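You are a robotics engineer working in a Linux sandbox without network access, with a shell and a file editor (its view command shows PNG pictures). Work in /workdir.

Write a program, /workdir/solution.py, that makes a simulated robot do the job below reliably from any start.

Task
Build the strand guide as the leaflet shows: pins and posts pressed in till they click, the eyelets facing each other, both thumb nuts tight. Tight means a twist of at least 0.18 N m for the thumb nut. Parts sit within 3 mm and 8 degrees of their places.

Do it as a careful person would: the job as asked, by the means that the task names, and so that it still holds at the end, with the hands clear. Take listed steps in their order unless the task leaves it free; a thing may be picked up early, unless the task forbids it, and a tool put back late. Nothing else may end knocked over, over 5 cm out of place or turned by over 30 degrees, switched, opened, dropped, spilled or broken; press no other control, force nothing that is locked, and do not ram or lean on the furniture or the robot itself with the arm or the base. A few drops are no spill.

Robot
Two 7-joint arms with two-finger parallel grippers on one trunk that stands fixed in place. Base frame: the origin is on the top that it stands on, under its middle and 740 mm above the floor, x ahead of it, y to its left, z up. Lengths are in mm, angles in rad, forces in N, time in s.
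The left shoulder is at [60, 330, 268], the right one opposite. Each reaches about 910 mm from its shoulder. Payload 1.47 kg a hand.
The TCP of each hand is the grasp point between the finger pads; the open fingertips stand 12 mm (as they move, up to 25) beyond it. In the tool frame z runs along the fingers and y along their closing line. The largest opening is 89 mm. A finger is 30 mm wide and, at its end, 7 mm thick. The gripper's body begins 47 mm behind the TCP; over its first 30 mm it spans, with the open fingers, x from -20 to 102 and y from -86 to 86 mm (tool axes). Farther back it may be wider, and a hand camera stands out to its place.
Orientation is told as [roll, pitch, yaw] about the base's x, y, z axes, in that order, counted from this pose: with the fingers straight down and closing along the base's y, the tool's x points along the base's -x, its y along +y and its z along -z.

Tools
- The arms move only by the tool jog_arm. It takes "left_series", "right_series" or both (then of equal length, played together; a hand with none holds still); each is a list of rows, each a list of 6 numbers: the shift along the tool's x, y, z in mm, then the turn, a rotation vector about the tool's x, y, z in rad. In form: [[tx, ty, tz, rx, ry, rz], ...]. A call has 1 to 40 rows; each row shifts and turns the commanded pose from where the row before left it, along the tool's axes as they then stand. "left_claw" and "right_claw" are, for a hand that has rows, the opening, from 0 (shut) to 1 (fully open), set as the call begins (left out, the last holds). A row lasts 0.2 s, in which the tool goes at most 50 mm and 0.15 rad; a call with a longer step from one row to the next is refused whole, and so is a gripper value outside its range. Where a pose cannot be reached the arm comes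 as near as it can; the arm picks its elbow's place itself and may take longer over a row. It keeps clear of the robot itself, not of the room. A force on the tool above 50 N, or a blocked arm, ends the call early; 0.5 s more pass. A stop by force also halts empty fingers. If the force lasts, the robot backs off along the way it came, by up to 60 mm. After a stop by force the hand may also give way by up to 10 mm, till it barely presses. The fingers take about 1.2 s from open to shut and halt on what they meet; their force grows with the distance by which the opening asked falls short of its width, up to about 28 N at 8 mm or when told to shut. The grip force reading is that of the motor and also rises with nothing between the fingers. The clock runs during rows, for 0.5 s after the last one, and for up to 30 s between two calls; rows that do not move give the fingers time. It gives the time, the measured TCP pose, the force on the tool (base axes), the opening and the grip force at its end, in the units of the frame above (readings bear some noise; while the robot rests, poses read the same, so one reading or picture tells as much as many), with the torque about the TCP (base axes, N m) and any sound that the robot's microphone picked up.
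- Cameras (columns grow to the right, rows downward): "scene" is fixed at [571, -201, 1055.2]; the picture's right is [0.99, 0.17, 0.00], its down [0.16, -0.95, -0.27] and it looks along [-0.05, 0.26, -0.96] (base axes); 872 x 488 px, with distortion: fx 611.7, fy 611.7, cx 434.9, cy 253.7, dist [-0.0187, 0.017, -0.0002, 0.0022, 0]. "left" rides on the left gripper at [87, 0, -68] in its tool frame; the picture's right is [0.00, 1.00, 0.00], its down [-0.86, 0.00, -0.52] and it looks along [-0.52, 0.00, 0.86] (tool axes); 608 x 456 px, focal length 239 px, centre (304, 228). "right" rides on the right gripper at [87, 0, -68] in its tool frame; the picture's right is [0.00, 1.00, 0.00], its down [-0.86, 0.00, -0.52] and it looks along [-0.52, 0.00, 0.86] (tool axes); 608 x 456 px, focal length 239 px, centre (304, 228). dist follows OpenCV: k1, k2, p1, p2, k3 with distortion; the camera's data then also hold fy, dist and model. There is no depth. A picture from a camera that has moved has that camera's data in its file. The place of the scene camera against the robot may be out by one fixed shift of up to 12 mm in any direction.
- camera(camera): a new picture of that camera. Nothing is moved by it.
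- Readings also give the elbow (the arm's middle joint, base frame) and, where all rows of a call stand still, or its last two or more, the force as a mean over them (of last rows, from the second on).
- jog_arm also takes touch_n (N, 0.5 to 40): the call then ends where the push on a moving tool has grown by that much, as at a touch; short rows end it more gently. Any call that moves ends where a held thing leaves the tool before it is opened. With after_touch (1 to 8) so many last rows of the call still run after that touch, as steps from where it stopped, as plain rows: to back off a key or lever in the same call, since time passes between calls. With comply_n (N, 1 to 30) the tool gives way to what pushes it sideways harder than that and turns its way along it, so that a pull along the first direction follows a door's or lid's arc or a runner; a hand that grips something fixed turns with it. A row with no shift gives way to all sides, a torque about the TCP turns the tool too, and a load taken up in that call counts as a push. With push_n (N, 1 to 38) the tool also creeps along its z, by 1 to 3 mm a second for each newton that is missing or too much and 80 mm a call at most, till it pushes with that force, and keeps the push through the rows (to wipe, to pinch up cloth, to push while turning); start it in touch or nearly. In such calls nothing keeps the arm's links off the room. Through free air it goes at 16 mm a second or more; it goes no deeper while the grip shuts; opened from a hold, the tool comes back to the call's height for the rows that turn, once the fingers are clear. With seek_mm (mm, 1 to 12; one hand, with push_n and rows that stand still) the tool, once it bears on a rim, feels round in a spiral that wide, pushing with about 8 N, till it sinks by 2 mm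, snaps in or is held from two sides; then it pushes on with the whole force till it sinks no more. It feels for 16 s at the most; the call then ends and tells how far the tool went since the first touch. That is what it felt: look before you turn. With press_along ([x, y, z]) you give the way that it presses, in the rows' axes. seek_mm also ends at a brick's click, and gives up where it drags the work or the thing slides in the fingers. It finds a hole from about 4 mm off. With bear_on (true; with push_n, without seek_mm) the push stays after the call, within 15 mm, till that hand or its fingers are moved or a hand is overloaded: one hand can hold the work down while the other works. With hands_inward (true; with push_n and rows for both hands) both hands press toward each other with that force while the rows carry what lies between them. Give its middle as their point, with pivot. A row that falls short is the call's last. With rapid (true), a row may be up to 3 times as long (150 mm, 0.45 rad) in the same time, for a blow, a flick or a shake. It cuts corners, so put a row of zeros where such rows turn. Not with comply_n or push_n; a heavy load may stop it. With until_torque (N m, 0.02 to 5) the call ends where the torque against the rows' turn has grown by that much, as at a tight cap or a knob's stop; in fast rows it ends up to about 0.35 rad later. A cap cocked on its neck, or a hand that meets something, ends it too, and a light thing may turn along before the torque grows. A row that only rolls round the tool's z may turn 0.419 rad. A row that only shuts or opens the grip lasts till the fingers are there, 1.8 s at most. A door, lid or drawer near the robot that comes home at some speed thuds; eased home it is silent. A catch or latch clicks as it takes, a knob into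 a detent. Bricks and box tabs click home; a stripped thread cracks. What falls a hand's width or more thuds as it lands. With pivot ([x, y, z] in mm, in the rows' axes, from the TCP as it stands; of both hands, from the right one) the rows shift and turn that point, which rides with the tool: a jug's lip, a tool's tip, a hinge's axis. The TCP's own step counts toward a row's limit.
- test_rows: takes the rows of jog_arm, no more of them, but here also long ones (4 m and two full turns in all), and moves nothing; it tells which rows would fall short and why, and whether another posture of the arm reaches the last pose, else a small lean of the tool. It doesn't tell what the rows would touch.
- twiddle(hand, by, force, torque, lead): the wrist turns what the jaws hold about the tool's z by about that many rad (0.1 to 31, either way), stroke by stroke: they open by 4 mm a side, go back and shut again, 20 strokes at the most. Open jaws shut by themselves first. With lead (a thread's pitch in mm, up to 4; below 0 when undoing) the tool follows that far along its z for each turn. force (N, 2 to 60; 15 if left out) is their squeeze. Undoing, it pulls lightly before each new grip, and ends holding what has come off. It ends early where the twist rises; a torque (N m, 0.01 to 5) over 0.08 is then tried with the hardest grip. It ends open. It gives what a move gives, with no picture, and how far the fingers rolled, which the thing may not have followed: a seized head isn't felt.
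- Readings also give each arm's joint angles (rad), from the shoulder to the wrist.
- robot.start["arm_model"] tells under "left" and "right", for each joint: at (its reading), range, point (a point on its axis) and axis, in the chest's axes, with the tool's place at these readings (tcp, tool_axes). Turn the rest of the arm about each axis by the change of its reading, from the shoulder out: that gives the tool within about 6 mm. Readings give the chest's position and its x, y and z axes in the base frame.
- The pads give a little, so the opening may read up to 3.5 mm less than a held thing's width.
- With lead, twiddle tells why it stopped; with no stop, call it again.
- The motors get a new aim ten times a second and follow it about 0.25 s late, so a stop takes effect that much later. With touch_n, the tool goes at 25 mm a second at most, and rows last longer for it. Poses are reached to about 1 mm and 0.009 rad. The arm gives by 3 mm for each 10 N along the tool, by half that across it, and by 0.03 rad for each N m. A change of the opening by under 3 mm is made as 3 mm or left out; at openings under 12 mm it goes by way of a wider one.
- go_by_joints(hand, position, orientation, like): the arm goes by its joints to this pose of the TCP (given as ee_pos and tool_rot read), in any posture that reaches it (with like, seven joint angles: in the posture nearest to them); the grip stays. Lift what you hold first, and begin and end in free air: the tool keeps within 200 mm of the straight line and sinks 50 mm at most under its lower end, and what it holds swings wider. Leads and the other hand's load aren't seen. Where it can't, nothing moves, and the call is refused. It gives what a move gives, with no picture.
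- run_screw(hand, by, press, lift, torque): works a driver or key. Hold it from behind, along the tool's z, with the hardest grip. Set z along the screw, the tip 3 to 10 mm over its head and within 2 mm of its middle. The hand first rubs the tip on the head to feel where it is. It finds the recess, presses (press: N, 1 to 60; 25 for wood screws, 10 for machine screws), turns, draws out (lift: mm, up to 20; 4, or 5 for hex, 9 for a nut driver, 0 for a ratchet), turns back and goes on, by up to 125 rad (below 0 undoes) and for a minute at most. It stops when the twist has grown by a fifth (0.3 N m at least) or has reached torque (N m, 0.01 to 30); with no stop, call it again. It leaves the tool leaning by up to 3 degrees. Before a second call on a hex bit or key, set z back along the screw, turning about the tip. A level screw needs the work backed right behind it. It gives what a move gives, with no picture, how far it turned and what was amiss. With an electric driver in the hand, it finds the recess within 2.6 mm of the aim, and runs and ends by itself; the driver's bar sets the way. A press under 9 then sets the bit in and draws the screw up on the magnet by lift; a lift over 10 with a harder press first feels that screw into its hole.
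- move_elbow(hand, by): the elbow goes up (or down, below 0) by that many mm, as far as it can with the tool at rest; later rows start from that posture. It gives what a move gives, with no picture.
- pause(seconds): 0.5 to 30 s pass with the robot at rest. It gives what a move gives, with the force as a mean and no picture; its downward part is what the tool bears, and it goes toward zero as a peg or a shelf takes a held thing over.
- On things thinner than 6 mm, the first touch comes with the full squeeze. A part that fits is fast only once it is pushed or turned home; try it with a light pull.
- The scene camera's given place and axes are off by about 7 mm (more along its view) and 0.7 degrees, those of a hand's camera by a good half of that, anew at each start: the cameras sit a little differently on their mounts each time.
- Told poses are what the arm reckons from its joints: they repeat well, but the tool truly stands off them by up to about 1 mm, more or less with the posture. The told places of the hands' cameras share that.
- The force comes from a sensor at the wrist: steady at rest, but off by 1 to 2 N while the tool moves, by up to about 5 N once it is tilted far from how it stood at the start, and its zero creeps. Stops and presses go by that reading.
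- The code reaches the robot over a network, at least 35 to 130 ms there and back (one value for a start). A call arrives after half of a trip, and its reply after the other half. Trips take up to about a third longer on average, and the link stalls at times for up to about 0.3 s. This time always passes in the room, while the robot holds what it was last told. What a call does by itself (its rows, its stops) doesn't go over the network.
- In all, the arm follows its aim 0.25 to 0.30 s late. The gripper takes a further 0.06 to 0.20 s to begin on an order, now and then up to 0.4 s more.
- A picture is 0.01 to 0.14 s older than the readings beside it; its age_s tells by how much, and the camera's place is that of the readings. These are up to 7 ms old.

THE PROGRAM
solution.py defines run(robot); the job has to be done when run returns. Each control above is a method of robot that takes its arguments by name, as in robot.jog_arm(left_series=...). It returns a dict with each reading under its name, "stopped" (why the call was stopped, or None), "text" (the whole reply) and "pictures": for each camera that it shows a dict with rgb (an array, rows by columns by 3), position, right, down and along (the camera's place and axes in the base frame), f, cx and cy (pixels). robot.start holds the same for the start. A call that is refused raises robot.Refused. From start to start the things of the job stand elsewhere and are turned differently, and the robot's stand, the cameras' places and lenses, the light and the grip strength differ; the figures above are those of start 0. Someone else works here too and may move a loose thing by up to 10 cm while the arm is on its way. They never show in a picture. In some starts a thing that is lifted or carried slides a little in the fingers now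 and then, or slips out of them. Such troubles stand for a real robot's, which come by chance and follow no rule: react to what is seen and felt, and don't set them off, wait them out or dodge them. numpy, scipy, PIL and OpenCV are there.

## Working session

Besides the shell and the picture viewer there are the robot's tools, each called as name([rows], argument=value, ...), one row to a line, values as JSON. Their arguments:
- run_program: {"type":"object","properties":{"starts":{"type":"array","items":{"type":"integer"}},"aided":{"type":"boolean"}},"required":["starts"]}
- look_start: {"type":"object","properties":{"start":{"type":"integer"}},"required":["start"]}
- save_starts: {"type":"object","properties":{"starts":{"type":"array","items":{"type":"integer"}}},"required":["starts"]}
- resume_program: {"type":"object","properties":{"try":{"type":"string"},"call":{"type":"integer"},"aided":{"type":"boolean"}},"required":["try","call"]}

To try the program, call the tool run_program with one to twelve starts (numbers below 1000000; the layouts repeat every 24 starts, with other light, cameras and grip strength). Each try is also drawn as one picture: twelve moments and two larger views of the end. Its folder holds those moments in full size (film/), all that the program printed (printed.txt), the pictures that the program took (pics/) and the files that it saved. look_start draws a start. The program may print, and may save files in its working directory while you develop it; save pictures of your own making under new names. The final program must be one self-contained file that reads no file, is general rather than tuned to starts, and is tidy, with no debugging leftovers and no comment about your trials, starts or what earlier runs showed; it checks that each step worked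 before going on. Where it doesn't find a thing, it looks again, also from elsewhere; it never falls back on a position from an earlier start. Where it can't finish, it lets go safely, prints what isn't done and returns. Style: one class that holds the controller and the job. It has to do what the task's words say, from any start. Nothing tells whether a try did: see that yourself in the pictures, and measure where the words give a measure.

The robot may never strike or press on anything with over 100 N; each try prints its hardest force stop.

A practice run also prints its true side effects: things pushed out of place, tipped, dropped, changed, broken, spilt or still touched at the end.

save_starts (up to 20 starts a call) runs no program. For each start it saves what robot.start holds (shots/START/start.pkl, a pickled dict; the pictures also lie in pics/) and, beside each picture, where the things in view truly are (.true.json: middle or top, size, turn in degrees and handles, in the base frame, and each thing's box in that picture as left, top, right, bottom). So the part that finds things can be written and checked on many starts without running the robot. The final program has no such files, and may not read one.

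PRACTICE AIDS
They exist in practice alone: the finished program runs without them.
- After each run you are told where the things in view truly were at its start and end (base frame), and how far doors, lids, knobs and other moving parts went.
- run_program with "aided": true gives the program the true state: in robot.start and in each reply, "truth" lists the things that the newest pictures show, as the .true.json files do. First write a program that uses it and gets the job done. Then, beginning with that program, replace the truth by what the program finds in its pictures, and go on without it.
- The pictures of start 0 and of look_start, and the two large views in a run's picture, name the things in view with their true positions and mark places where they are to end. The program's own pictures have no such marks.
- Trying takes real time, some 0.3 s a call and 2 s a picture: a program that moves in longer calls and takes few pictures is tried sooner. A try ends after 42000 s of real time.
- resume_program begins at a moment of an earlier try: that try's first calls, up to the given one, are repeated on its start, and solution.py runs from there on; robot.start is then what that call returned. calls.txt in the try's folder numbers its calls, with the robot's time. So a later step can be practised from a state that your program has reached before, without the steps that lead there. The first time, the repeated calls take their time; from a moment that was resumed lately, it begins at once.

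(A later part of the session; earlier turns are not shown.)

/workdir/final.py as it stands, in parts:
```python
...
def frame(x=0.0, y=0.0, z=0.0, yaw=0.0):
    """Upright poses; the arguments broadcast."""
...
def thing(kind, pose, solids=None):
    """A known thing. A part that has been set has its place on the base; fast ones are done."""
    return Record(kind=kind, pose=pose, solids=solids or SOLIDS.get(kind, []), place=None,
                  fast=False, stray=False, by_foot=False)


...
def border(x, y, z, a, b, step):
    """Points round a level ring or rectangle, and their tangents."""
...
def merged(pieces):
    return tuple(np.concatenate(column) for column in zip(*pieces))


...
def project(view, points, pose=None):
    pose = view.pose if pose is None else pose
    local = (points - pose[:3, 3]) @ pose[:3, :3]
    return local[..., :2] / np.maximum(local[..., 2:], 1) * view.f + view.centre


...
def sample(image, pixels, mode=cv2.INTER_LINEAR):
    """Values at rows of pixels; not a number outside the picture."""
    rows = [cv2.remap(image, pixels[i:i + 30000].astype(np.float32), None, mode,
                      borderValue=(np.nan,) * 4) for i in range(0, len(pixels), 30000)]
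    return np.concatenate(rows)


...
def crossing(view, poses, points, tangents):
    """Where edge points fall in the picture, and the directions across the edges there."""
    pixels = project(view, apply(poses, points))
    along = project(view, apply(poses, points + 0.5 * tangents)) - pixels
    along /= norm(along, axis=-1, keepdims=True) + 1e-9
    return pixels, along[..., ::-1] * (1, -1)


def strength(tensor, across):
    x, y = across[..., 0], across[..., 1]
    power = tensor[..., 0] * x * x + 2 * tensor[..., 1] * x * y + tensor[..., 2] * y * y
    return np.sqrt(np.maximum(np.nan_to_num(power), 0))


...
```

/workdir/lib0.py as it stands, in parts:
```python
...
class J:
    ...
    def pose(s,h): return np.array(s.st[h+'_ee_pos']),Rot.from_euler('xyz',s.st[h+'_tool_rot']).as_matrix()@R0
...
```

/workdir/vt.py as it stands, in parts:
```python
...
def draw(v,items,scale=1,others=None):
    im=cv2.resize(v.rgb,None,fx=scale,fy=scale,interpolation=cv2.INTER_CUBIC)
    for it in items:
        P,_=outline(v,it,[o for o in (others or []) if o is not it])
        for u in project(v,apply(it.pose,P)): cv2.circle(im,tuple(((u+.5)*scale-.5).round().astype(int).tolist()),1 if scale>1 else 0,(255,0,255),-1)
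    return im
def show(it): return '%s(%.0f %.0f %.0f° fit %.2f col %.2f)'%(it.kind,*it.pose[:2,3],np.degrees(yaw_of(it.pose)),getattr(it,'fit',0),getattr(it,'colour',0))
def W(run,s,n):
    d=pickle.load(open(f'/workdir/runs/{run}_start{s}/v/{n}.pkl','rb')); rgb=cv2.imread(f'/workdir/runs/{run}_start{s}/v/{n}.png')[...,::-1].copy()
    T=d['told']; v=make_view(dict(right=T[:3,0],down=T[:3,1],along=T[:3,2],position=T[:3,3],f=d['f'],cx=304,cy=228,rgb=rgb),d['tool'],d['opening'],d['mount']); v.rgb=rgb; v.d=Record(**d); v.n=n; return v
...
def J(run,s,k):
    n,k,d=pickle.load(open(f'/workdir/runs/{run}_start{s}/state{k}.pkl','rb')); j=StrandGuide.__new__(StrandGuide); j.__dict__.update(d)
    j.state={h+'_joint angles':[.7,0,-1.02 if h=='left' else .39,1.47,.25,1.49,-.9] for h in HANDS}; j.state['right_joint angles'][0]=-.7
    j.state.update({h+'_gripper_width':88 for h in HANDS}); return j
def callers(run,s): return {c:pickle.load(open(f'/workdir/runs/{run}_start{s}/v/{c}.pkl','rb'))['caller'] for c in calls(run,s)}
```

```bash
cd /workdir && cat dev.py tmp/dropper.py ed.py sm.py; ls runs | tail -20
```

```text
# ======== development harness (not part of the final program)
import pickle, os, time, traceback, json
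np.set_printoptions(suppress=True, precision=1, linewidth=200)
_NAMES={'axle pin':'pin','grooved roller':'roller','eyelet post':'post','spacer sleeve':'sleeve','roller guard':'guard','thumb nut':'nut','strand guide base':'base'}
class Spy:
    def __init__(s, robot, n0=0):
        s._r=robot; s.n=n0; s.Refused=robot.Refused; s.start=robot.start; s.log=open('log.txt','w',buffering=1); s.truth=None; s.t=0
    def __getattr__(s, name):
        def f(**k):
            s.n+=1
            try: r=getattr(s._r,name)(**k)
            except s.Refused as e:
                s.log.write('%d %s REFUSED %s\n'%(s.n,name,str(e)[:200])); raise
            if name=='camera':
                s.truth=r.get('truth'); os.makedirs('v',exist_ok=True); cv2.imwrite('v/%d.png'%s.n,np.asarray(r['pictures'][k['camera']]['rgb'],np.uint8)[...,::-1]); s.log.write('%d camera %s\n'%(s.n,k['camera'])); return r
            h=k.get('hand') or ('left' if 'left_series' in k else 'right' if 'right_series' in k else getattr(s,'h','left')); s.h=h; s.t=r['time_s']
            extra=[l for l in r['text'].split('\n') if l and not l.startswith(('left','right','chest','time_s','stop'))]
            o={a.split('_')[0] if 'claw' not in a else 'claw':round(b,2) for a,b in k.items() if a in('touch_n','seek_mm','by') or a.endswith('claw')}
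            s.log.write('%d %.0fs %s %s %s %s F%s w%.1f %s %s %s\n'%(s.n,s.t,name[:5],h[0],o or '',np.array(r[h+'_ee_pos']),np.array(r[h+'_ft_force']),r[h+'_gripper_width'],np.round(r[h+'_joint angles'],2).tolist() if name=='go_by_joints' or 'leant' in r['text'] or k.get('touch_n')==8 else '',(r['stopped'] or '').replace('the force on the tool','F').split('; the commanded')[0][:110],' | '.join(extra)[:300]))
            return r
        return f
def _d(it):
    return '%s(%.1f %.1f %.1f %.1f° f%.2f)'%(it.kind,*it.pose[:3,3],np.degrees(yaw_of(it.pose)),getattr(it,'fit',0))
class Dev(StrandGuide):
    def say(s,*a): s.robot.log.write('# '+' '.join(str(x) for x in a)+'\n')
    def true(s,it):
        c=apply(it.pose,np.array([[*(it.solids[0][:2]),(it.solids[0][2]+it.solids[-1][3])/2]]))[0]
        T=[t for t in s.robot.truth or [] if _NAMES.get(t['name'])==it.kind]
        if not T: return ''
        t=min(T,key=lambda t:norm(t['centre']-c)); return 'true-est %s tilt %s yaw %s'%(t['centre']-c,t['tilt'],t['yaw'])
    def look(s,hand):
        v=StrandGuide.look(s,hand)
        os.makedirs('v',exist_ok=True); getattr(s,'nviews',[]).append(s.robot.n)
        pickle.dump(dict(hand=hand,tool=v.tool,opening=v.opening,mount=s.mount[hand],told=v.told,f=v.f,truth=s.robot.truth,base=s.base,parts=s.parts,trays=s.trays,racks=s.racks,leaflet=s.leaflet,carried=s.carried,caller=traceback.extract_stack()[-2].name),open('v/%d.pkl'%s.robot.n,'wb'))
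        return v
    def gauge(s,hand):
        StrandGuide.gauge(s,hand); m=s.mount[hand]; s.say('mount',hand,m[:3,3],np.degrees(Rotation.from_matrix(m[:3,:3]).as_rotvec()).round(2).tolist(),_d(s.base),s.true(s.base))
    def survey(s):
        if s.base is None:
            StrandGuide.survey(s); s.say('survey',s.leaflet and _d(s.leaflet),*[_d(t) for t in s.things()])
    def track_base(s,view):
        r=StrandGuide.track_base(s,view); s.say('base',r,_d(s.base),s.true(s.base)); return r
    def plan(s,part,*a):
        w=StrandGuide.plan(s,part,*a); T=part.pose@w.grasp
        s.say('plan',_d(part),w.hand,w.swung,'cost %.1f lean %.2f head %.0f'%(w.cost,np.arcsin(T[2,0]),np.degrees(yaw_of(T))),'FOOT' if w.by_foot else ''); return w
    def inspect(s,kind,spot,guards):
        n=s.robot.n; s.nviews=[]; p=StrandGuide.inspect(s,kind,spot,guards)
        T=[t for t in s.robot.truth or [] if _NAMES.get(t['name'])==kind and norm(t['centre']-spot)<45]
        t=min(T,key=lambda t:norm(t['centre']-spot)) if T else None
        s.say('stray',kind,spot,p and 'tilt %.0f fit %.2f col %.2f'%(np.degrees(tilt_of(p.pose)),p.fit,p.colour),t and 'true tilt %s'%t['tilt'],t and p and 'err (%.1f %.1f %.1f)'%tuple(bounds(p)[0]-t['centre']))
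        s.say('INSPECT',json.dumps([kind,n,s.nviews,spot.tolist(),t and t['centre'],t and t['tilt'],t and t['yaw']])); return p
    def plan_meeting(s,part):
        w=StrandGuide.plan_meeting(s,part); s.say('meet cost %.1f'%w.cost,np.round(w.joints,2).tolist()); return w
    def feed(s,hand,level,*a):
        s.say('load',_d(s.carried),s.true(s.carried)); s.say('feed level %.1f'%level); return StrandGuide.feed(s,hand,level,*a)
    def confirm(s,part):
        n=s.robot.n; StrandGuide.confirm(s,part); s.say('confirm',_d(part),s.true(part),'AGAIN' if s.robot.n>n+1 else '')
    def insist(s,kind,place):
        k=STEPS.index((kind,place))
        if k<s.skip: return
        s.say('==== step',k,kind,place,'after call',s.robot.n)
        pickle.dump((s.robot.n,k,{a:b for a,b in s.__dict__.items() if a not in('robot','state','skip')}),open('state%d.pkl'%k,'wb'))
        if k>=STOP: raise Trouble('dev stop')
        StrandGuide.insist(s,kind,place)
_init=Trouble.__init__
def run(robot):
    if RESUME:
        n,k,d=pickle.load(open(RESUME,'rb')); j=Dev.__new__(Dev); j.__dict__.update(d); j.robot=Spy(robot,n); j.state=robot.start; j.skip=k
    else:
        j=Dev(Spy(robot)); j.skip=0
    def init(e,*a): _init(e,*a); j.say('TROUBLE',*a)
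    Trouble.__init__=init
    try: j.build()
    except Exception: j.say(traceback.format_exc()); print(traceback.format_exc()[-600:])
    print('t=%.0f calls=%d'%(j.robot.t,j.robot.n))

def put(s,place):
    part=s.carried; k=STEPS.index((part.kind,place)); done=s.__dict__.setdefault('dropped',set())
    if k in DROPS and k not in done:
        done.add(k); h=part.hand; rng=np.random.default_rng(int(s.base.pose[0,3])*100+k)
        a=s.tool(h)[:3,3]; b=s.seat(part,place)[:3,3]; w=a+(b-a)*rng.uniform(0,1)
        lean=rng.uniform(0.1,0.9) if part.kind!='guard' else np.arcsin(s.aim[h][2,0])+rng.uniform(-.1,.1)
        poses=frame(*w[:2],130,HEADINGS)@rigid(leaning(lean),0)
        c,_=s.rate(h,poses,s.swung[h],30,part); c=c+(5*abs(wrap(HEADINGS-yaw_of(s.aim[h]))) if part.kind=='guard' else rng.uniform(0,2,len(c)))
        s.go(h,poses[c.argmin()]); s.say('dropping',part.kind)
        s.call('jog_arm',**{h+'_series':[[3,4,0,0,0,0]]*4,h+'_claw':1.0})
    StrandGuide.put(s,place)
Dev.put=put
_insist=Dev.insist
def insist(s,kind,place):
    if STEPS.index((kind,place)) in SKIP: return
    _insist(s,kind,place)
Dev.insist=insist
def ed(f,*pairs):
    p='/workdir/src/'+f if not f.startswith('dev') else '/workdir/'+f; s=open(p).read()
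    for a,b in zip(pairs[::2],pairs[1::2]):
        assert s.count(a)==1,(s.count(a),a)
        s=s.replace(a,b)
    open(p,'w').write(s)
def sub(f,start,end,new):
    p='/workdir/src/'+f; s=open(p).read(); a=s.index(start); b=s.index(end,a+1) if end else len(s)
    open(p,'w').write(s[:a]+new+s[b:])
import sys,glob,re
for d in sorted(glob.glob('/workdir/runs/%s_*'%sys.argv[1]),key=lambda x:int(x.split('start')[1])):
    L=open(d+'/log.txt').read().split('\n'); step='-'; out=[]; seeks=[]; hard=0; pk=[]; prev=0
    for l in L:
        if l.startswith('# ===='): step=l.split()[3]
        elif 'TROUBLE' in l or 'REFUSED' in l or 'Error' in l or 'leant' in l or 'thud' in l or 'crack' in l or 'left the' in l or 'AGAIN' in l or 'stray' in l: out.append('  [%s] %s'%(step,re.sub(r'\[.*?\]','',l)[:170]))
        if "'seek'" in l: seeks.append(step)
        if 'passed its limit' in l: hard+=1
        if 'snap' in l: pk.append('%.0f'%prev)
        m=re.search(r' F\[(.*?)\]',l)
        if m: prev=float(m.group(1).split()[2])
    print(d.split('/')[-1],'last step',step,'seeks',','.join(seeks),'hard',hard,'snapF',','.join(pk))
    for o in out[:int(sys.argv[2]) if len(sys.argv)>2 else 8]: print(o)
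024_start5
024_start6
024_start7
024_start8
025_start11
026_start13
026_start16
026_start17
026_start20
027_start11
027_start14
027_start3
027_start4
027_start7
027_start9
028_start9
029_start9
030_start13
030_start16
031_start16
```

```bash
cd /workdir && grep -n "====\|plan\|stray\|TROUBLE\|dropping\|meet" runs/031_start16/log.txt | cut -c1-220; grep -n "survey" runs/031_start16/log.txt | cut -c1-600
```

```text
50:# ==== step 0 pin (30, 16.5) after call 46
51:# plan pin(324.5 -58.4 5.0 0.0° f0.47) right False cost 2.7 lean 0.00 head 30 
65:# dropping pin
67:# TROUBLE the pin has left the fingers
88:# stray pin [404.4  56.6  32. ] tilt 101 fit 0.28 col 1.00 true tilt 100 err (-0.0 -1.0 1.8)
90:# plan pin(395.0 52.4 29.3 -160.2° f0.28) left False cost 15.3 lean -0.18 head 15 FOOT
101:# meet cost 6.6 [1.12, 0.09, -0.0, 2.11, -1.02, 1.09, 1.26]
145:# ==== step 1 pin (-30, 16.5) after call 126
146:# plan pin(283.1 -86.1 5.0 0.0° f0.51) right False cost 2.5 lean 0.00 head -60 
159:# dropping pin
161:# TROUBLE the pin has left the fingers
185:# stray pin [283.8 -99.8  18. ] tilt 129 fit 0.36 col 0.95 true tilt 127 err (-1.1 0.7 -1.1)
187:# plan pin(285.9 -96.9 32.1 60.0° f0.36) right False cost 17.5 lean -0.03 head 59 FOOT
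199:# meet cost 5.3 [0.14, 0.89, 0.0, 1.58, 1.23, 2.23, 0.51]
242:# ==== step 2 pin (60, -16.5) after call 208
243:# plan pin(241.1 -113.8 5.0 0.0° f0.59) left False cost 6.0 lean 0.00 head -180 
256:# dropping pin
258:# TROUBLE the pin has left the fingers
277:# stray pin [450.   11.8  14. ] tilt 95 fit 0.26 col 0.80 true tilt 100 err (-0.9 1.4 2.0)
279:# plan pin(448.1 -2.3 9.3 -100.6° f0.26) left False cost 15.8 lean 0.08 head -99 FOOT
290:# meet cost 3.8 [0.65, -0.01, -0.0, 2.12, 0.51, 0.84, 2.57]
344:# ==== step 3 pin (0, -16.5) after call 295
345:# plan pin(199.7 -142.0 5.0 0.0° f0.59) right False cost 2.8 lean -0.20 head 50 
358:# dropping pin
360:# TROUBLE the pin has left the fingers
384:# stray pin [299.  -22.1  14. ] tilt 109 fit 0.30 col 0.87 true tilt 113 err (-1.4 0.5 -0.2)
386:# plan pin(305.8 -27.8 16.7 -58.5° f0.30) right False cost 28.3 lean 0.50 head -54 FOOT
394:# TROUBLE the fingers met something beside the pin
418:# stray pin [300.9 -22.2  14. ] tilt 113 fit 0.32 col 0.84 true tilt 113 err (-1.6 -0.6 -0.6)
420:# plan pin(306.4 -27.6 19.1 -42.6° f0.32) right False cost 42.4 lean -0.56 head 134 FOOT
428:# TROUBLE the fingers met something beside the pin
452:# stray pin [298.8 -23.3  14. ] tilt 109 fit 0.27 col 0.81 true tilt 113 err (-2.2 -0.3 -0.2)
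454:# plan pin(306.5 -27.2 17.0 -41.9° f0.27) right False cost 47.0 lean 0.51 head -48 FOOT
465:# meet cost 3.1 [0.16, 0.43, 0.0, 1.79, 0.94, 1.74, 0.39]
538:# TROUBLE the pin did not click
568:# ==== step 4 pin (-60, -16.5) after call 490
569:# plan pin(158.8 -170.0 5.0 0.0° f0.47) left False cost 7.1 lean 0.26 head -180 
584:# dropping pin
586:# TROUBLE the pin has left the fingers
608:# stray pin [347.9  -2.4  14. ] tilt 95 fit 0.30 col 0.86 true tilt 100 err (-1.7 -0.2 0.4)
610:# plan pin(349.2 8.5 9.3 100.5° f0.30) right False cost 18.4 lean -0.08 head -81 FOOT
618:# TROUBLE the fingers met something beside the pin
642:# stray pin [348.1  -3.8  14. ] tilt 95 fit 0.30 col 0.87 true tilt 100 err (-1.5 -0.4 0.4)
644:# plan pin(349.6 8.3 9.3 100.8° f0.30) right False cost 28.5 lean -0.08 head -82 FOOT
652:# TROUBLE the fingers met something beside the pin
676:# stray pin [349.4  -2.3  14. ] tilt 93 fit 0.27 col 0.85 true tilt 100 err (-1.8 -0.4 0.3)
678:# plan pin(349.3 8.4 8.8 101.5° f0.27) right False cost 39.1 lean -0.05 head -81 FOOT
687:# TROUBLE the fingers met something beside the pin
711:# stray pin [349.1  -2.3  14. ] tilt 94 fit 0.28 col 0.85 true tilt 100 err (-1.7 -0.3 0.5)
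713:# plan pin(349.2 8.4 9.1 100.7° f0.28) right False cost 48.5 lean -0.07 head -81 FOOT
722:# TROUBLE the fingers met something beside the pin
746:# stray pin [347.9  -3.3  14. ] tilt 99 fit 0.26 col 0.87 true tilt 100 err (-2.2 0.0 -0.2)
748:# plan pin(349.6 8.7 10.4 100.1° f0.26) right False cost 57.4 lean -0.16 head -85 FOOT
757:# TROUBLE the fingers met something beside the pin
758:# TROUBLE the pin could not be set
49:# survey leaflet(304.7 195.0 0.0 42.8° f0.73) base(455.6 134.2 0.0 35.5° f0.41) tray(746.1 281.0 0.0 33.5° f0.51) tray(289.0 -184.7 0.0 34.0° f0.42) rack(241.4 -114.1 0.0 34.0° f0.00) rack(756.7 269.9 0.0 33.8° f0.00) post(727.0 250.1 5.0 30.6° f0.53) post(786.3 289.8 5.0 36.4° f0.46) guard(709.5 341.6 20.0 33.8° f0.63) sleeve(820.0 233.7 4.0 0.0° f0.60) sleeve(766.8 198.2 4.0 0.0° f0.60) nut(708.8 171.3 4.0 0.0° f0.77) nut(866.6 276.9 4.0 0.0° f0.71) roller(258.7 -211.3 4.0 0.0° f0.77) roller(325.0 -166.5 4.0 0.0° f0.75) roller(334.0 -251.1 4.0 0.0° f0.73) roller(267.4 -296.0 4.0 0.0° f0.7
```

```bash
cd /workdir && sed -n 568,660p runs/031_start16/log.txt | cut -c1-230; sed -n 277,290p runs/031_start16/log.txt | cut -c1-200
```

```text
# ==== step 4 pin (-60, -16.5) after call 490
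# plan pin(158.8 -170.0 5.0 0.0° f0.47) left False cost 7.1 lean 0.26 head -180 
491 766s jog_a l {'claw': 0.29} [461.3 123.6 130.1] F[ 0.  -0.3  0.4] w26.0   
492 769s go_by l  [ 160.4 -170.5  130.3] F[ 0.  -0.3  1. ] w26.0 [1.26, 0.3, 0.02, 1.95, 0.29, 0.99, -2.04]  
493 770s pause l  [ 161.  -170.1  130.5] F[ 0.4 -0.3  0.7] w26.0   
494 771s jog_a l  [ 160.9 -169.9   92.1] F[ 0.1 -0.5  0.8] w26.0   
495 camera left
496 772s jog_a l  [ 162.1 -170.9   79.6] F[ 0.1 -0.3  0.9] w26.0   
497 773s jog_a l {'touch': 8} [ 162.5 -171.    65.2] F[ 0.1 -0.4  0.7] w26.0 [1.24, 0.42, 0.05, 1.99, 0.31, 0.84, -2.08]  
498 775s jog_a l {'touch': 8} [ 162.2 -171.1   49.6] F[ 0.1 -0.4  0.8] w26.0 [1.23, 0.45, 0.05, 2.0, 0.32, 0.8, -2.09]  
499 776s jog_a l {'claw': 0.0} [ 162.2 -171.1   49.5] F[ 0.2 -0.4  0.8] w8.1   
500 778s jog_a l  [ 162.6 -170.9  130.8] F[ 0.1 -0.4  0.5] w8.1   
501 go_by_joints REFUSED it found no way there; nothing moved
502 781s go_by l  [262.  -85.3 124.2] F[ 0.  -0.3  0.5] w8.1 [1.06, 0.25, 0.05, 2.01, 0.01, 1.09, 0.31]  
503 785s go_by l  [346.4  17.5 129.8] F[-0.1 -0.1  0.4] w8.1 [0.95, 0.2, -0.01, 2.07, -0.23, 1.18, 2.63]  
504 786s pause l  [346.1  17.1 130.2] F[ 0.  -0.1  0.4] w8.1   
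# dropping pin
505 787s jog_a l {'claw': 1.0} [361.8  28.2 134.4] F[-0.1 -0.1  0.7] w88.4   
# TROUBLE the pin has left the fingers
506 788s jog_a l  [361.7  28.1 134.3] F[-0.1 -0.2  0.4] w88.8   
507 789s jog_a r  [ 560.  -430.   449.7] F[-0.4  0.3 -0.2] w31.6   
508 791s go_by l  [451.9  77.9 184.6] F[ 0.  -0.2  0.6] w88.8 [0.72, 0.22, -0.01, 1.89, -0.3, 1.3, 2.39]  
509 792s pause l  [452.   77.6 184.4] F[0.  0.  0.5] w88.8   
510 camera left
# base True base(452.9 133.1 0.0 34.6° f0.41) true-est [ 0.1 -0.1  0. ] tilt 0 yaw 35.0
511 794s go_by l  [362.6 -25.  204.3] F[ 0.  -0.3  0.5] w88.8 [0.95, 0.26, 0.02, 1.77, -0.22, 1.44, 2.61]  
512 795s pause l  [362.5 -25.1 204.3] F[ 0.  -0.3  0.4] w88.8   
513 camera left
514 800s go_by l  [559.7 429.4 450. ] F[-0.5  0.   0.4] w88.8 [0.4, 0.0, -0.7, 1.47, 0.24, 1.48, -0.9]  
515 802s pause l  [560.1 429.9 449.9] F[-0.3 -0.3  0.3] w88.8   
516 803s jog_a r {'claw': 1.0} [ 560.  -430.2  449.4] F[-0.1  0.5 -0.4] w88.4   
517 806s go_by r  [340.   -2.1 102.5] F[-0.2  0.2 -0.1] w88.8 [0.82, 0.15, -0.01, 2.22, 0.18, 0.91, 0.68]  
518 807s pause r  [340.4  -2.2 102.7] F[-0.4 -0.2  0.2] w88.4   
519 camera right
520 810s go_by r  [351.7  -9.2 102.3] F[-0.5  0.4 -0.1] w88.8 [0.86, 0.12, 0.04, 2.28, -0.25, 0.84, -1.01]  
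521 810s pause r  [351.8  -9.4 102.2] F[-0.6  0.1 -0.1] w88.4   
522 camera right
523 816s go_by r  [350.3   5.4 102.6] F[-0.4  0.3 -0.2] w88.4 [0.88, 0.02, -0.04, 2.48, 0.16, 0.46, 2.63]  
524 816s pause r  [350.5   5.2 102.5] F[-0.2  0.2 -0.2] w88.4   
525 camera right
# stray pin [347.9  -2.4  14. ] tilt 95 fit 0.30 col 0.86 true tilt 100 err (-1.7 -0.2 0.4)
# INSPECT ["pin", 513, [519, 522, 525], [347.8692831733286, -2.3579629639380926, 14.0], [353.0, -11.0, 7.0], 100, 23.0]
# plan pin(349.2 8.5 9.3 100.5° f0.30) right False cost 18.4 lean -0.08 head -81 FOOT
526 822s jog_a r {'claw': 0.36} [350.5   5.2 102.5] F[-0.3  0.2 -0.1] w31.6   
527 823s go_by r  [349.9   5.2 130.2] F[-0.2  0.2  0. ] w31.6 [0.86, 0.02, -0.03, 2.34, 0.1, 0.74, 2.17]  
528 824s pause r  [350.    5.3 129.7] F[-0.1  0.3 -0.2] w31.6   
529 825s jog_a r  [349.5   6.   72. ] F[-0.4  0.2 -0.1] w31.6   
530 826s jog_a r  [349.9   5.3  61.1] F[-0.4  0.   0. ] w31.6   
531 828s jog_a r {'touch': 8} [349.8   5.6  46. ] F[-0.4  0.3 -0.1] w31.6 [0.85, 0.21, -0.01, 2.39, 0.15, 0.49, 2.13]  
532 829s jog_a r {'touch': 8} [350.1   5.8  37.2] F[-0.4  0.1  0.7] w31.6 [0.85, 0.24, -0.0, 2.39, 0.16, 0.46, 2.12] stopped in row 4 (right hand): F changed by as much as was asked 
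# TROUBLE the fingers met something beside the pin
533 830s jog_a l  [560.4 430.2 450.2] F[-0.3 -0.3  0.3] w88.8   
534 832s jog_a r  [350.    5.8 130.3] F[-0.3  0.3  0.1] w31.6   
535 836s go_by r  [ 559.8 -430.2  449.9] F[-0.3  0.5 -0.3] w31.6 [0.2, 0.0, -0.51, 1.47, 0.23, 1.48, -0.91]  
536 837s pause r  [ 559.9 -430.   449.9] F[-0.4  0.4 -0.3] w31.6   
537 840s go_by l  [397.9 132.9 184.5] F[-0.4  0.1  0.1] w88.8 [0.59, -0.4, 0.01, 2.68, -0.39, 0.58, 0.89]  
538 841s pause l  [398.5 133.1 184.3] F[-0.4  0.   0.2] w88.8   
539 camera left
# base True base(453.0 133.0 0.0 34.6° f0.41) true-est [-0. -0.  0.] tilt 0 yaw 35.0
540 842s go_by l  [301.8  35.5 204.7] F[-0.3 -0.2  0.6] w88.8 [0.89, -0.51, 0.05, 2.71, -0.23, 0.6, 0.57]  
541 843s pause l  [302.3  35.7 204.5] F[-0.4 -0.2  0.2] w88.8   
542 camera left
543 846s go_by l  [559.8 430.3 449.8] F[-0.2 -0.1  0.3] w88.8 [0.51, 0.01, -0.83, 1.47, 0.24, 1.48, -0.91]  
544 847s pause l  [560.  430.  449.7] F[-0.3 -0.3  0.2] w88.8   
545 848s jog_a r {'claw': 1.0} [ 559.9 -429.9  449.8] F[-0.2  0.3 -0.2] w88.8   
546 851s go_by r  [339.6  -3.3 101.9] F[-0.2  0.   0.1] w88.8 [0.77, 0.15, 0.04, 2.23, 0.17, 0.91, 0.68]  
547 852s pause r  [340.2  -3.5 101.9] F[-0.2 -0.2 -0.1] w88.8   
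548 camera right
549 855s go_by r  [351.7 -10.3 102.8] F[-0.5  0.3 -0.1] w88.8 [0.82, 0.12, 0.08, 2.28, -0.26, 0.84, -1.01]  
550 856s pause r  [351.8 -10.3 102.7] F[-0.5  0.4 -0.1] w88.8   
551 camera right
552 861s go_by r  [350.9   3.2 102.2] F[-0.3  0.5 -0.3] w88.8 [0.84, 0.01, 0.0, 2.49, 0.16, 0.46, 2.62]  
553 862s pause r  [350.9   3.3 102.1] F[-0.3  0.  -0.3] w88.8   
554 camera right
# stray pin [348.1  -3.8  14. ] tilt 95 fit 0.30 col 0.87 true tilt 100 err (-1.5 -0.4 0.4)
# INSPECT ["pin", 542, [548, 551, 554], [348.1372845725479, -3.7757985778021306, 14.0], [353.0, -11.0, 7.0], 100, 23.0]
# plan pin(349.6 8.3 9.3 100.8° f0.30) right False cost 28.5 lean -0.08 head -82 FOOT
555 867s jog_a r {'claw': 0.36} [350.9   3.3 102.1] F[-0.3  0.4 -0.1] w32.0   
556 868s go_by r  [350.3   5.1 130.4] F[-0.2  0.1 -0.2] w32.0 [0.82, 0.02, 0.01, 2.33, 0.09, 0.74, 2.19]  
557 869s pause r  [350.2   5.1 130.2] F[ 0.   0.2 -0.1] w32.0   
558 871s jog_a r  [349.6   6.   72.6] F[-0.4  0.1 -0.2] w32.0   
559 872s jog_a r  [349.9   5.8  60.6] F[0.  0.1 0. ] w32.0   
560 873s jog_a r {'touch': 8} [349.9   5.8  45.5] F[-0.2  0.2  0.2] w32.0 [0.82, 0.22, 0.03, 2.39, 0.12, 0.49, 2.16]  
561 874s jog_a r {'touch': 8} [350.3   6.   37. ] F[-0.4 -0.3  1. ] w32.0 [0.82, 0.24, 0.03, 2.39, 0.12, 0.47, 2.16] stopped in row 4 (right hand): F changed by as much as was asked 
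# TROUBLE the fingers met something beside the pin
562 875s jog_a l  [560.  429.9 449.7] F[-0.3 -0.1  0.3] w88.8   
563 877s jog_a r  [350.6   5.9 130.1] F[-0.3  0.1 -0.1] w32.0   
564 881s go_by r  [ 559.7 -429.8  450.1] F[-0.3  0.5 -0.3] w32.0 [0.17, 0.0, -0.48, 1.47, 0.24, 1.48, -0.91]  
565 882s pause r  [ 559.9 -429.5  450. ] F[-0.2  0.4 -0.4] w32.0   
566 885s go_by l  [398.3 132.6 184.4] F[-0.3  0.3  0.4] w88.8 [0.57, -0.4, 0.03, 2.68, -0.37, 0.58, 0.88]  
567 886s pause l  [398.7 132.8 184.5] F[-0.3  0.3  0.3] w88.8   
568 camera left
# base True base(453.2 132.9 0.0 34.6° f0.41) true-est [-0.2  0.1  0. ] tilt 0 yaw 35.0
# stray pin [450.   11.8  14. ] tilt 95 fit 0.26 col 0.80 true tilt 100 err (-0.9 1.4 2.0)
# INSPECT ["pin", 229, [232, 235, 238], [450.04301255884985, 11.80899294809096, 14.0], [451.0, 16.0, 7.0], 100, 17.0]
# plan pin(448.1 -2.3 9.3 -100.6° f0.26) left False cost 15.8 lean 0.08 head -99 FOOT
239 371s jog_a l {'claw': 0.36} [454.   18.7 102.1] F[ 0.1 -0.4  0.3] w31.6   
240 372s go_by l  [448.9   0.4 129.7] F[ 0.3 -0.2  0.5] w31.6 [0.64, 0.22, 0.04, 2.07, 0.09, 0.81, -1.11]  
241 373s pause l  [449.1   0.5 130. ] F[ 0.3 -0.5  0.4] w31.6   
242 374s jog_a l  [448.9   0.5  71.4] F[ 0.3 -0.4  0.6] w31.6   
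243 375s jog_a l  [448.8   0.8  59.2] F[ 0.3 -0.4  0.5] w31.6   
244 377s jog_a l {'touch': 8} [449.1   0.7  44.4] F[ 0.3 -0.4  0.6] w31.6 [0.63, 0.39, 0.05, 2.12, 0.1, 0.59, -1.12]  
245 378s jog_a l {'touch': 8} [448.4   0.7  29. ] F[ 0.3 -0.4  0.6] w31.6 [0.63, 0.42, 0.06, 2.13, 0.1, 0.56, -1.12]  
246 380s jog_a l {'claw': 0.0} [448.4   0.7  29.1] F[ 0.2 -0.4  0.8] w16.0   
247 382s jog_a l  [448.8   0.4 129.7] F[ 0.3 -0.4  0.1] w16.0   
248 382s jog_a r {'claw': 0.29} [ 560.  -430.2  449.9] F[ 0.   0.4 -0.2] w25.6   
# meet cost 3.8 [0.65, -0.01, -0.0, 2.12, 0.51, 0.84, 2.57]
```

```bash
cd /workdir && cat vt.py | head -60; python3 - <<'E'
import cv2,numpy as np
ims=[cv2.imread('runs/031_start16/v/%d.png'%n) for n in (513,519,522,525)]
cv2.imwrite('tmp/m.png',np.vstack([np.hstack(ims[:2]),np.hstack(ims[2:])]))
E
```

```text
from tools import *
import time,sys
exec(open('/workdir/src/a_geometry.py').read()+open('/workdir/src/b_vision.py').read())
np.set_printoptions(suppress=True,precision=2,linewidth=200)
def V(run,s,n,mount=np.eye(4)):
    p,tool,w=pq(run,s,n)[:3];v=make_view(p,tool,w,mount);v.rgb=p['rgb'];return v
def draw(v,items,scale=1,others=None):
    im=cv2.resize(v.rgb,None,fx=scale,fy=scale,interpolation=cv2.INTER_CUBIC)
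    for it in items:
        P,_=outline(v,it,[o for o in (others or []) if o is not it])
        for u in project(v,apply(it.pose,P)): cv2.circle(im,tuple(((u+.5)*scale-.5).round().astype(int).tolist()),1 if scale>1 else 0,(255,0,255),-1)
    return im
def show(it): return '%s(%.0f %.0f %.0f° fit %.2f col %.2f)'%(it.kind,*it.pose[:2,3],np.degrees(yaw_of(it.pose)),getattr(it,'fit',0),getattr(it,'colour',0))
def W(run,s,n):
    d=pickle.load(open(f'/workdir/runs/{run}_start{s}/v/{n}.pkl','rb')); rgb=cv2.imread(f'/workdir/runs/{run}_start{s}/v/{n}.png')[...,::-1].copy()
    T=d['told']; v=make_view(dict(right=T[:3,0],down=T[:3,1],along=T[:3,2],position=T[:3,3],f=d['f'],cx=304,cy=228,rgb=rgb),d['tool'],d['opening'],d['mount']); v.rgb=rgb; v.d=Record(**d); v.n=n; return v
def calls(run,s): return sorted(int(os.path.basename(f)[:-4]) for f in glob.glob(f'/workdir/runs/{run}_start{s}/v/*.pkl'))
exec(open('/workdir/src/c_motion.py').read()+open('/workdir/src/d_job.py').read())
def J(run,s,k):
    n,k,d=pickle.load(open(f'/workdir/runs/{run}_start{s}/state{k}.pkl','rb')); j=StrandGuide.__new__(StrandGuide); j.__dict__.update(d)
    j.state={h+'_joint angles':[.7,0,-1.02 if h=='left' else .39,1.47,.25,1.49,-.9] for h in HANDS}; j.state['right_joint angles'][0]=-.7
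    j.state.update({h+'_gripper_width':88 for h in HANDS}); return j
def callers(run,s): return {c:pickle.load(open(f'/workdir/runs/{run}_start{s}/v/{c}.pkl','rb'))['caller'] for c in calls(run,s)}
```

View /workdir/tmp/m.png

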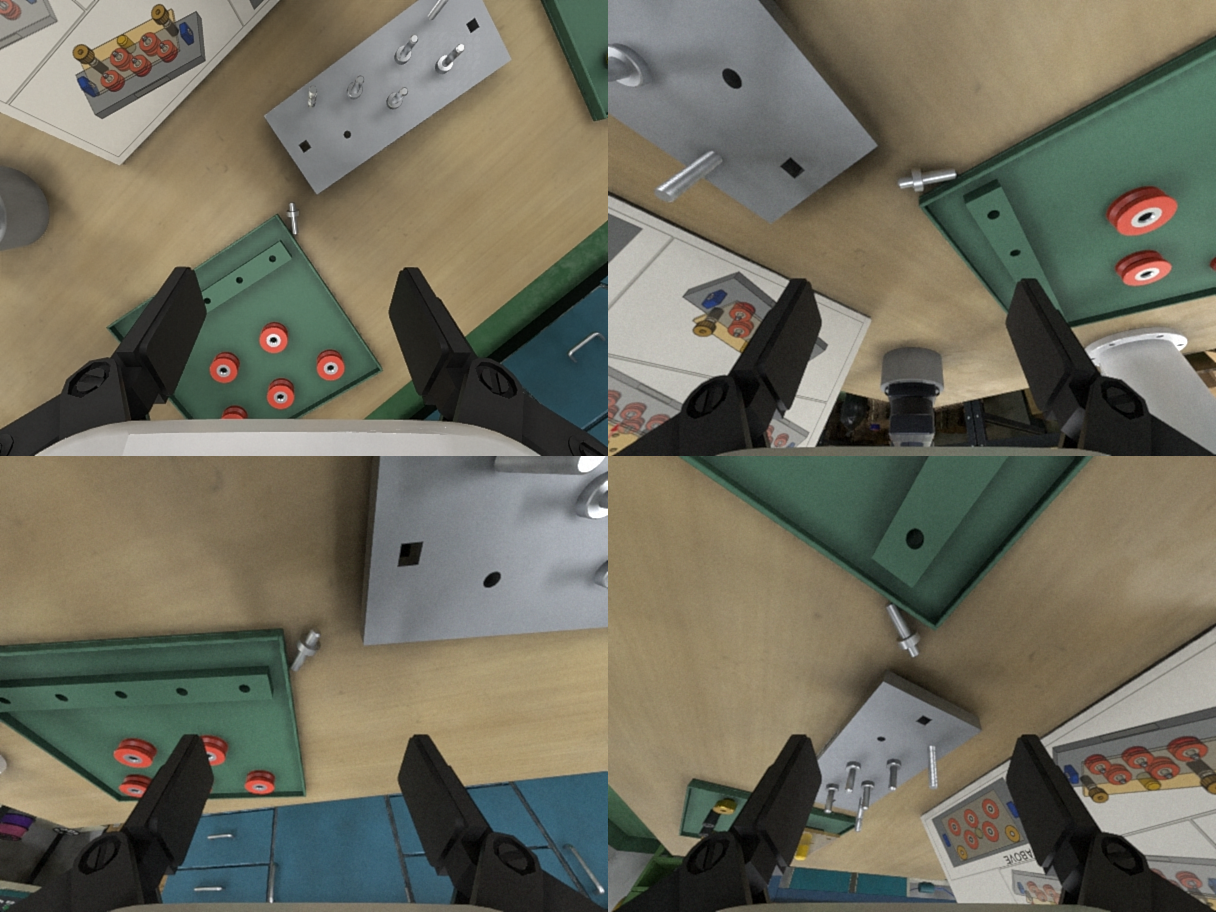

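```bash
cd /workdir && python3 - <<'E'
exec(open('vt.py').read())
ims=[]
for n in (519,522,525):
    v=W('031',16,n); t=v.d.trays[1]
    print([ (x['name'],x['centre'],x.get('size'),x['yaw']) for x in v.d.truth if 'tray' in x['name'] or 'rack' in x['name']], show(t))
    im=draw(v,[t,v.d.racks[0]],2)
    c=project(v,np.array([350,0,10.]))*2
    x,y=int(c[0]),int(c[1]); ims.append(im[max(0,y-220):max(0,y-220)+440,max(0,x-220):max(0,x-220)+440])
cv2.imwrite('tmp/m.png',np.hstack(ims)[...,::-1])
E
```

```text
[] tray(289 -185 34° fit 0.42 col 0.71)
[] tray(289 -185 34° fit 0.42 col 0.71)
[] tray(289 -185 34° fit 0.42 col 0.71)
```

View /workdir/tmp/m.png

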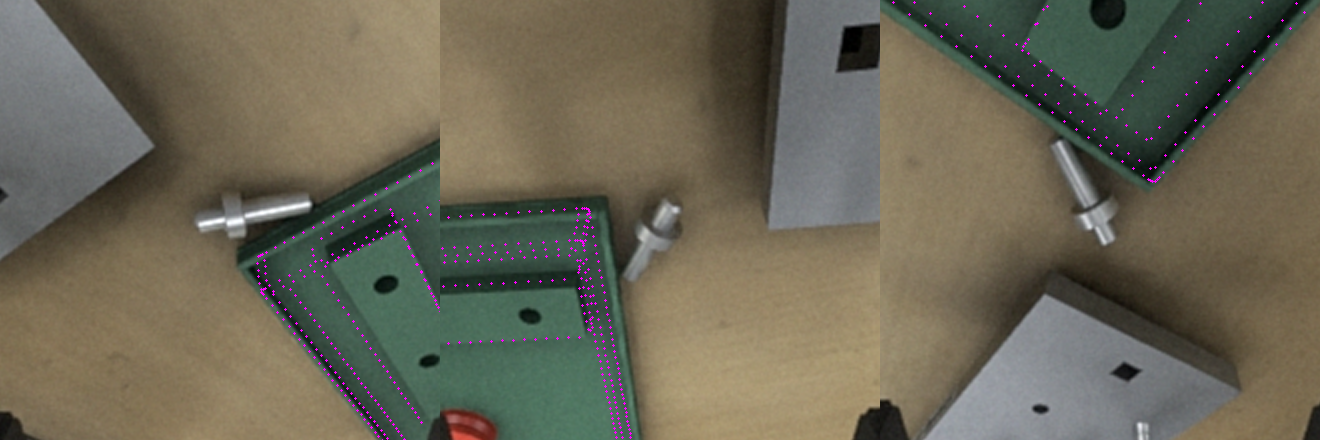

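```bash
cd /workdir && python3 - <<'E'
exec(open('vt.py').read())
v=W('031',16,513); print(set(x['name'] for x in v.d.truth))
ims=[]
for run,s in (('031',16),('027',3),('027',7)):
    C=callers(run,s); ns=[n for n,c in C.items() if c=='look_down'][:2]
    j=J(run,s,0)
    for n in ns:
        v=W(run,s,n); im=draw(v,j.trays+j.racks,1); ims.append(im)
cv2.imwrite('tmp/m.png',np.vstack([np.hstack(ims[i:i+2]) for i in (0,2,4)])[...,::-1])
E
```

```text
{'roller guard', 'grooved roller', 'axle pin', 'spacer sleeve', 'strand guide base', 'eyelet post', 'thumb nut'}
```

View /workdir/tmp/m.png

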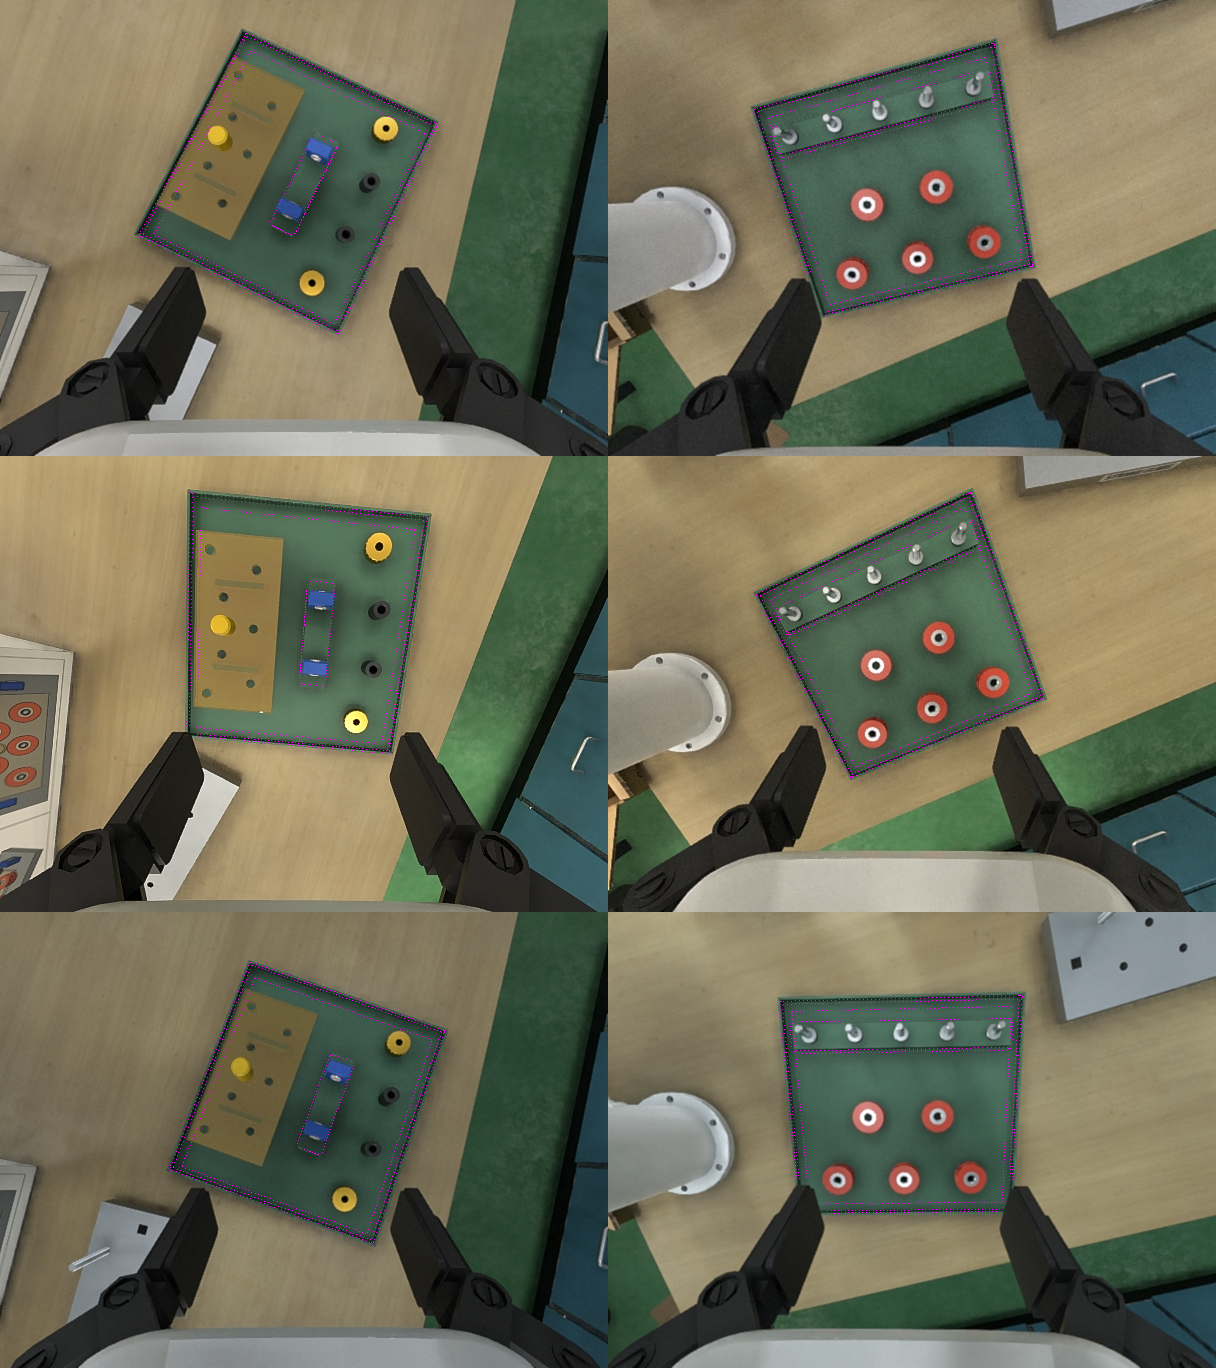

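```bash
cd /workdir && OMP_NUM_THREADS=1 python3 - <<'E'
exec(open('vt.py').read())
from scipy.optimize import minimize
def tray(p,pose):
    hx,hy,rim,w=p
    return thing('tray',pose,[(s*(hx-w/2),0,0,rim,w/2,hy) for s in (-1,1)]+[(0,s*(hy-w/2),0,rim,hx,w/2) for s in (-1,1)])
run,s='031',16
C=callers(run,s); j=J(run,s,0); T=j.trays[1].pose
V_=[W(run,s,n) for n,c in C.items() if c=='look_down']
V_=[v for v in V_ if norm(v.pose[:2,3]-T[:2,3])<330][:26]; print(len(V_))
def rings(p):
    hx,hy,rim,w=p[:4]; P=T@frame(p[4],p[5],0,p[6]/150)
    return P,merged([border(0,0,rim,hx,hy,5),border(0,0,rim,hx-w,hy-w,5)])
def score(p,soft):
    P,(pts,tan)=rings(p); tot=0
    for v in V_:
        px,ac=crossing(v,P[None],pts,tan); ok=(sample(v.blocked.astype(np.float32),px)==0)
        t=sample(v.soft_edges if soft else v.edges,px); over=strength(t,ac); tot+=(np.minimum(over,4*v.grain)/v.grain*ok).sum()
    return -tot/1000
for rim in (12,14,16,18,20):
    best=None
    for hx,hy in ((128,120),(130,122),(133,125)):
        r=minimize(lambda q:score([q[0],q[1],rim,*q[2:]],False),[hx,hy,3,0,0,0],method='Nelder-Mead',options=dict(initial_simplex=np.array([hx,hy,3,0,0,0])+np.vstack([np.zeros(6),1.5*np.eye(6)]),maxfev=250))
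        if best is None or r.fun<best.fun: best=r
    print(rim,best.x,best.fun)
E
```

```text
26
12 [131.65 123.96  -0.07   1.26   0.3   -0.13] -19.01080929276389
14 [130.88 123.72  -0.08   1.9    1.59  -0.27] -16.984971005043693
16 [129.51 121.16  -0.49   1.79   2.09  -0.97] -14.64029630864314
18 [128.5  117.67   0.05   5.41   5.19  -0.97] -13.190454234729351
20 [127.5  122.69   2.33   5.95   0.94  -0.29] -10.352997490048502
```

```bash
cd /workdir && cat > tmp/trayfit.py <<'E'
exec(open('vt.py').read())
from scipy.optimize import minimize
def go(run,s,ti):
    C=callers(run,s); j=J(run,s,0); T=j.trays[ti].pose
    V_=[W(run,s,n) for n,c in C.items() if c in('look_down','pick')]
    V_=[v for v in V_ if norm(v.pose[:2,3]-T[:2,3])<330][:30]; print(len(V_))
    B=[v.blocked.astype(np.float32) for v in V_]
    def score(p):
        hx,hy,rim,w=p[:4]; P=T@frame(p[4],p[5],0,p[6]/150); tot=0
        pts,tan=merged([border(0,0,rim,hx,hy,5),border(0,0,rim,hx-w,hy-w,5)])
        for v,b in zip(V_,B):
            px,ac=crossing(v,P[None],pts,tan); ok=(sample(b,px)==0)
            over=strength(sample(v.edges,px),ac); tot+=(np.minimum(over,6*v.grain)/v.grain*ok).sum()
        return -tot/1000
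    for rim in (10,12,13,14,16):
        best=None
        for hx,hy in ((131,123),(133,125)):
            r=minimize(lambda q:score([q[0],q[1],rim,3,*q[2:]]),[hx,hy,1,0,0],method='Nelder-Mead',options=dict(initial_simplex=np.array([hx,hy,1,0,0])+np.vstack([np.zeros(5),1.5*np.eye(5)]),maxfev=150))
            if best is None or r.fun<best.fun: best=r
        print(rim,best.x,best.fun)
go('031',16,1); go('027',3,0)
E
OMP_NUM_THREADS=1 python3 - < tmp/trayfit.py
```

```text
30
10 [136.   128.07  -0.65  -1.23  -0.05] -27.17901573361871
12 [134.56 126.7    0.69   0.37  -0.37] -26.50558058595378
13 [134.34 126.37   0.99   0.57  -0.61] -24.29582143715543
14 [133.54 125.01   1.98   1.04  -0.55] -22.392151417446552
16 [130.94 121.68   3.38   3.07   0.35] -19.218815721886024
10
10 [133.74 128.01  -3.35   1.45   0.36] -9.258319852764625
12 [133.35 126.71  -2.85   0.01   0.17] -8.67357064517966
13 [132.54 127.83  -1.89   1.66   0.62] -9.545328281613715
14 [132.5  125.88  -1.77   0.76   0.58] -8.62041135328729
16 [131.97 125.02  -1.46   1.67   0.74] -8.459112018420559
```

```bash
cd /workdir && sed -i 's/for rim in (10,12,13,14,16)/for rim in (7,8,9,10,11,12)/; s/((131,123),(133,125))/((135,127),(137,129))/; s/\[hx,hy,1,0,0\]/[hx,hy,0,-1,0]/g; s/; go(.027.,3,0)//' tmp/trayfit.py && OMP_NUM_THREADS=1 python3 - < tmp/trayfit.py; python3 - <<'E'
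exec(open('/workdir/vt.py').read())
ims=[]
for n in (519,522,525):
    v=W('031',16,n); t=v.d.trays[1]
    hx,hy,rim,w=135.5,127.5,11,3
    t=thing('tray',t.pose@frame(0,-0.5),[(s*(hx-w/2),0,0,rim,w/2,hy) for s in (-1,1)]+[(0,s*(hy-w/2),0,rim,hx,w/2) for s in (-1,1)])
    im=draw(v,[t,v.d.racks[0]],4)
    c=project(v,np.array([325,-20,10.]))*4
    x,y=int(c[0]),int(c[1]); ims.append(im[max(0,y-260):max(0,y-260)+520,max(0,x-260):max(0,x-260)+520])
cv2.imwrite('tmp/m.png',np.hstack(ims)[...,::-1])
E
```

```text
30
7 [139.28 131.24  -2.05  -3.51   0.54] -23.745306208064967
8 [138.2  130.58  -1.36  -2.48  -0.1 ] -24.875331980062377
9 [137.02 128.77  -0.92  -1.39   0.37] -25.16219970365664
10 [136.04 128.07  -0.69  -1.22  -0.04] -27.172694148587716
11 [135.01 128.     0.22  -1.02  -0.39] -27.960454538216215
12 [134.5  127.52   0.7   -0.33  -0.06] -26.584463406001262
```

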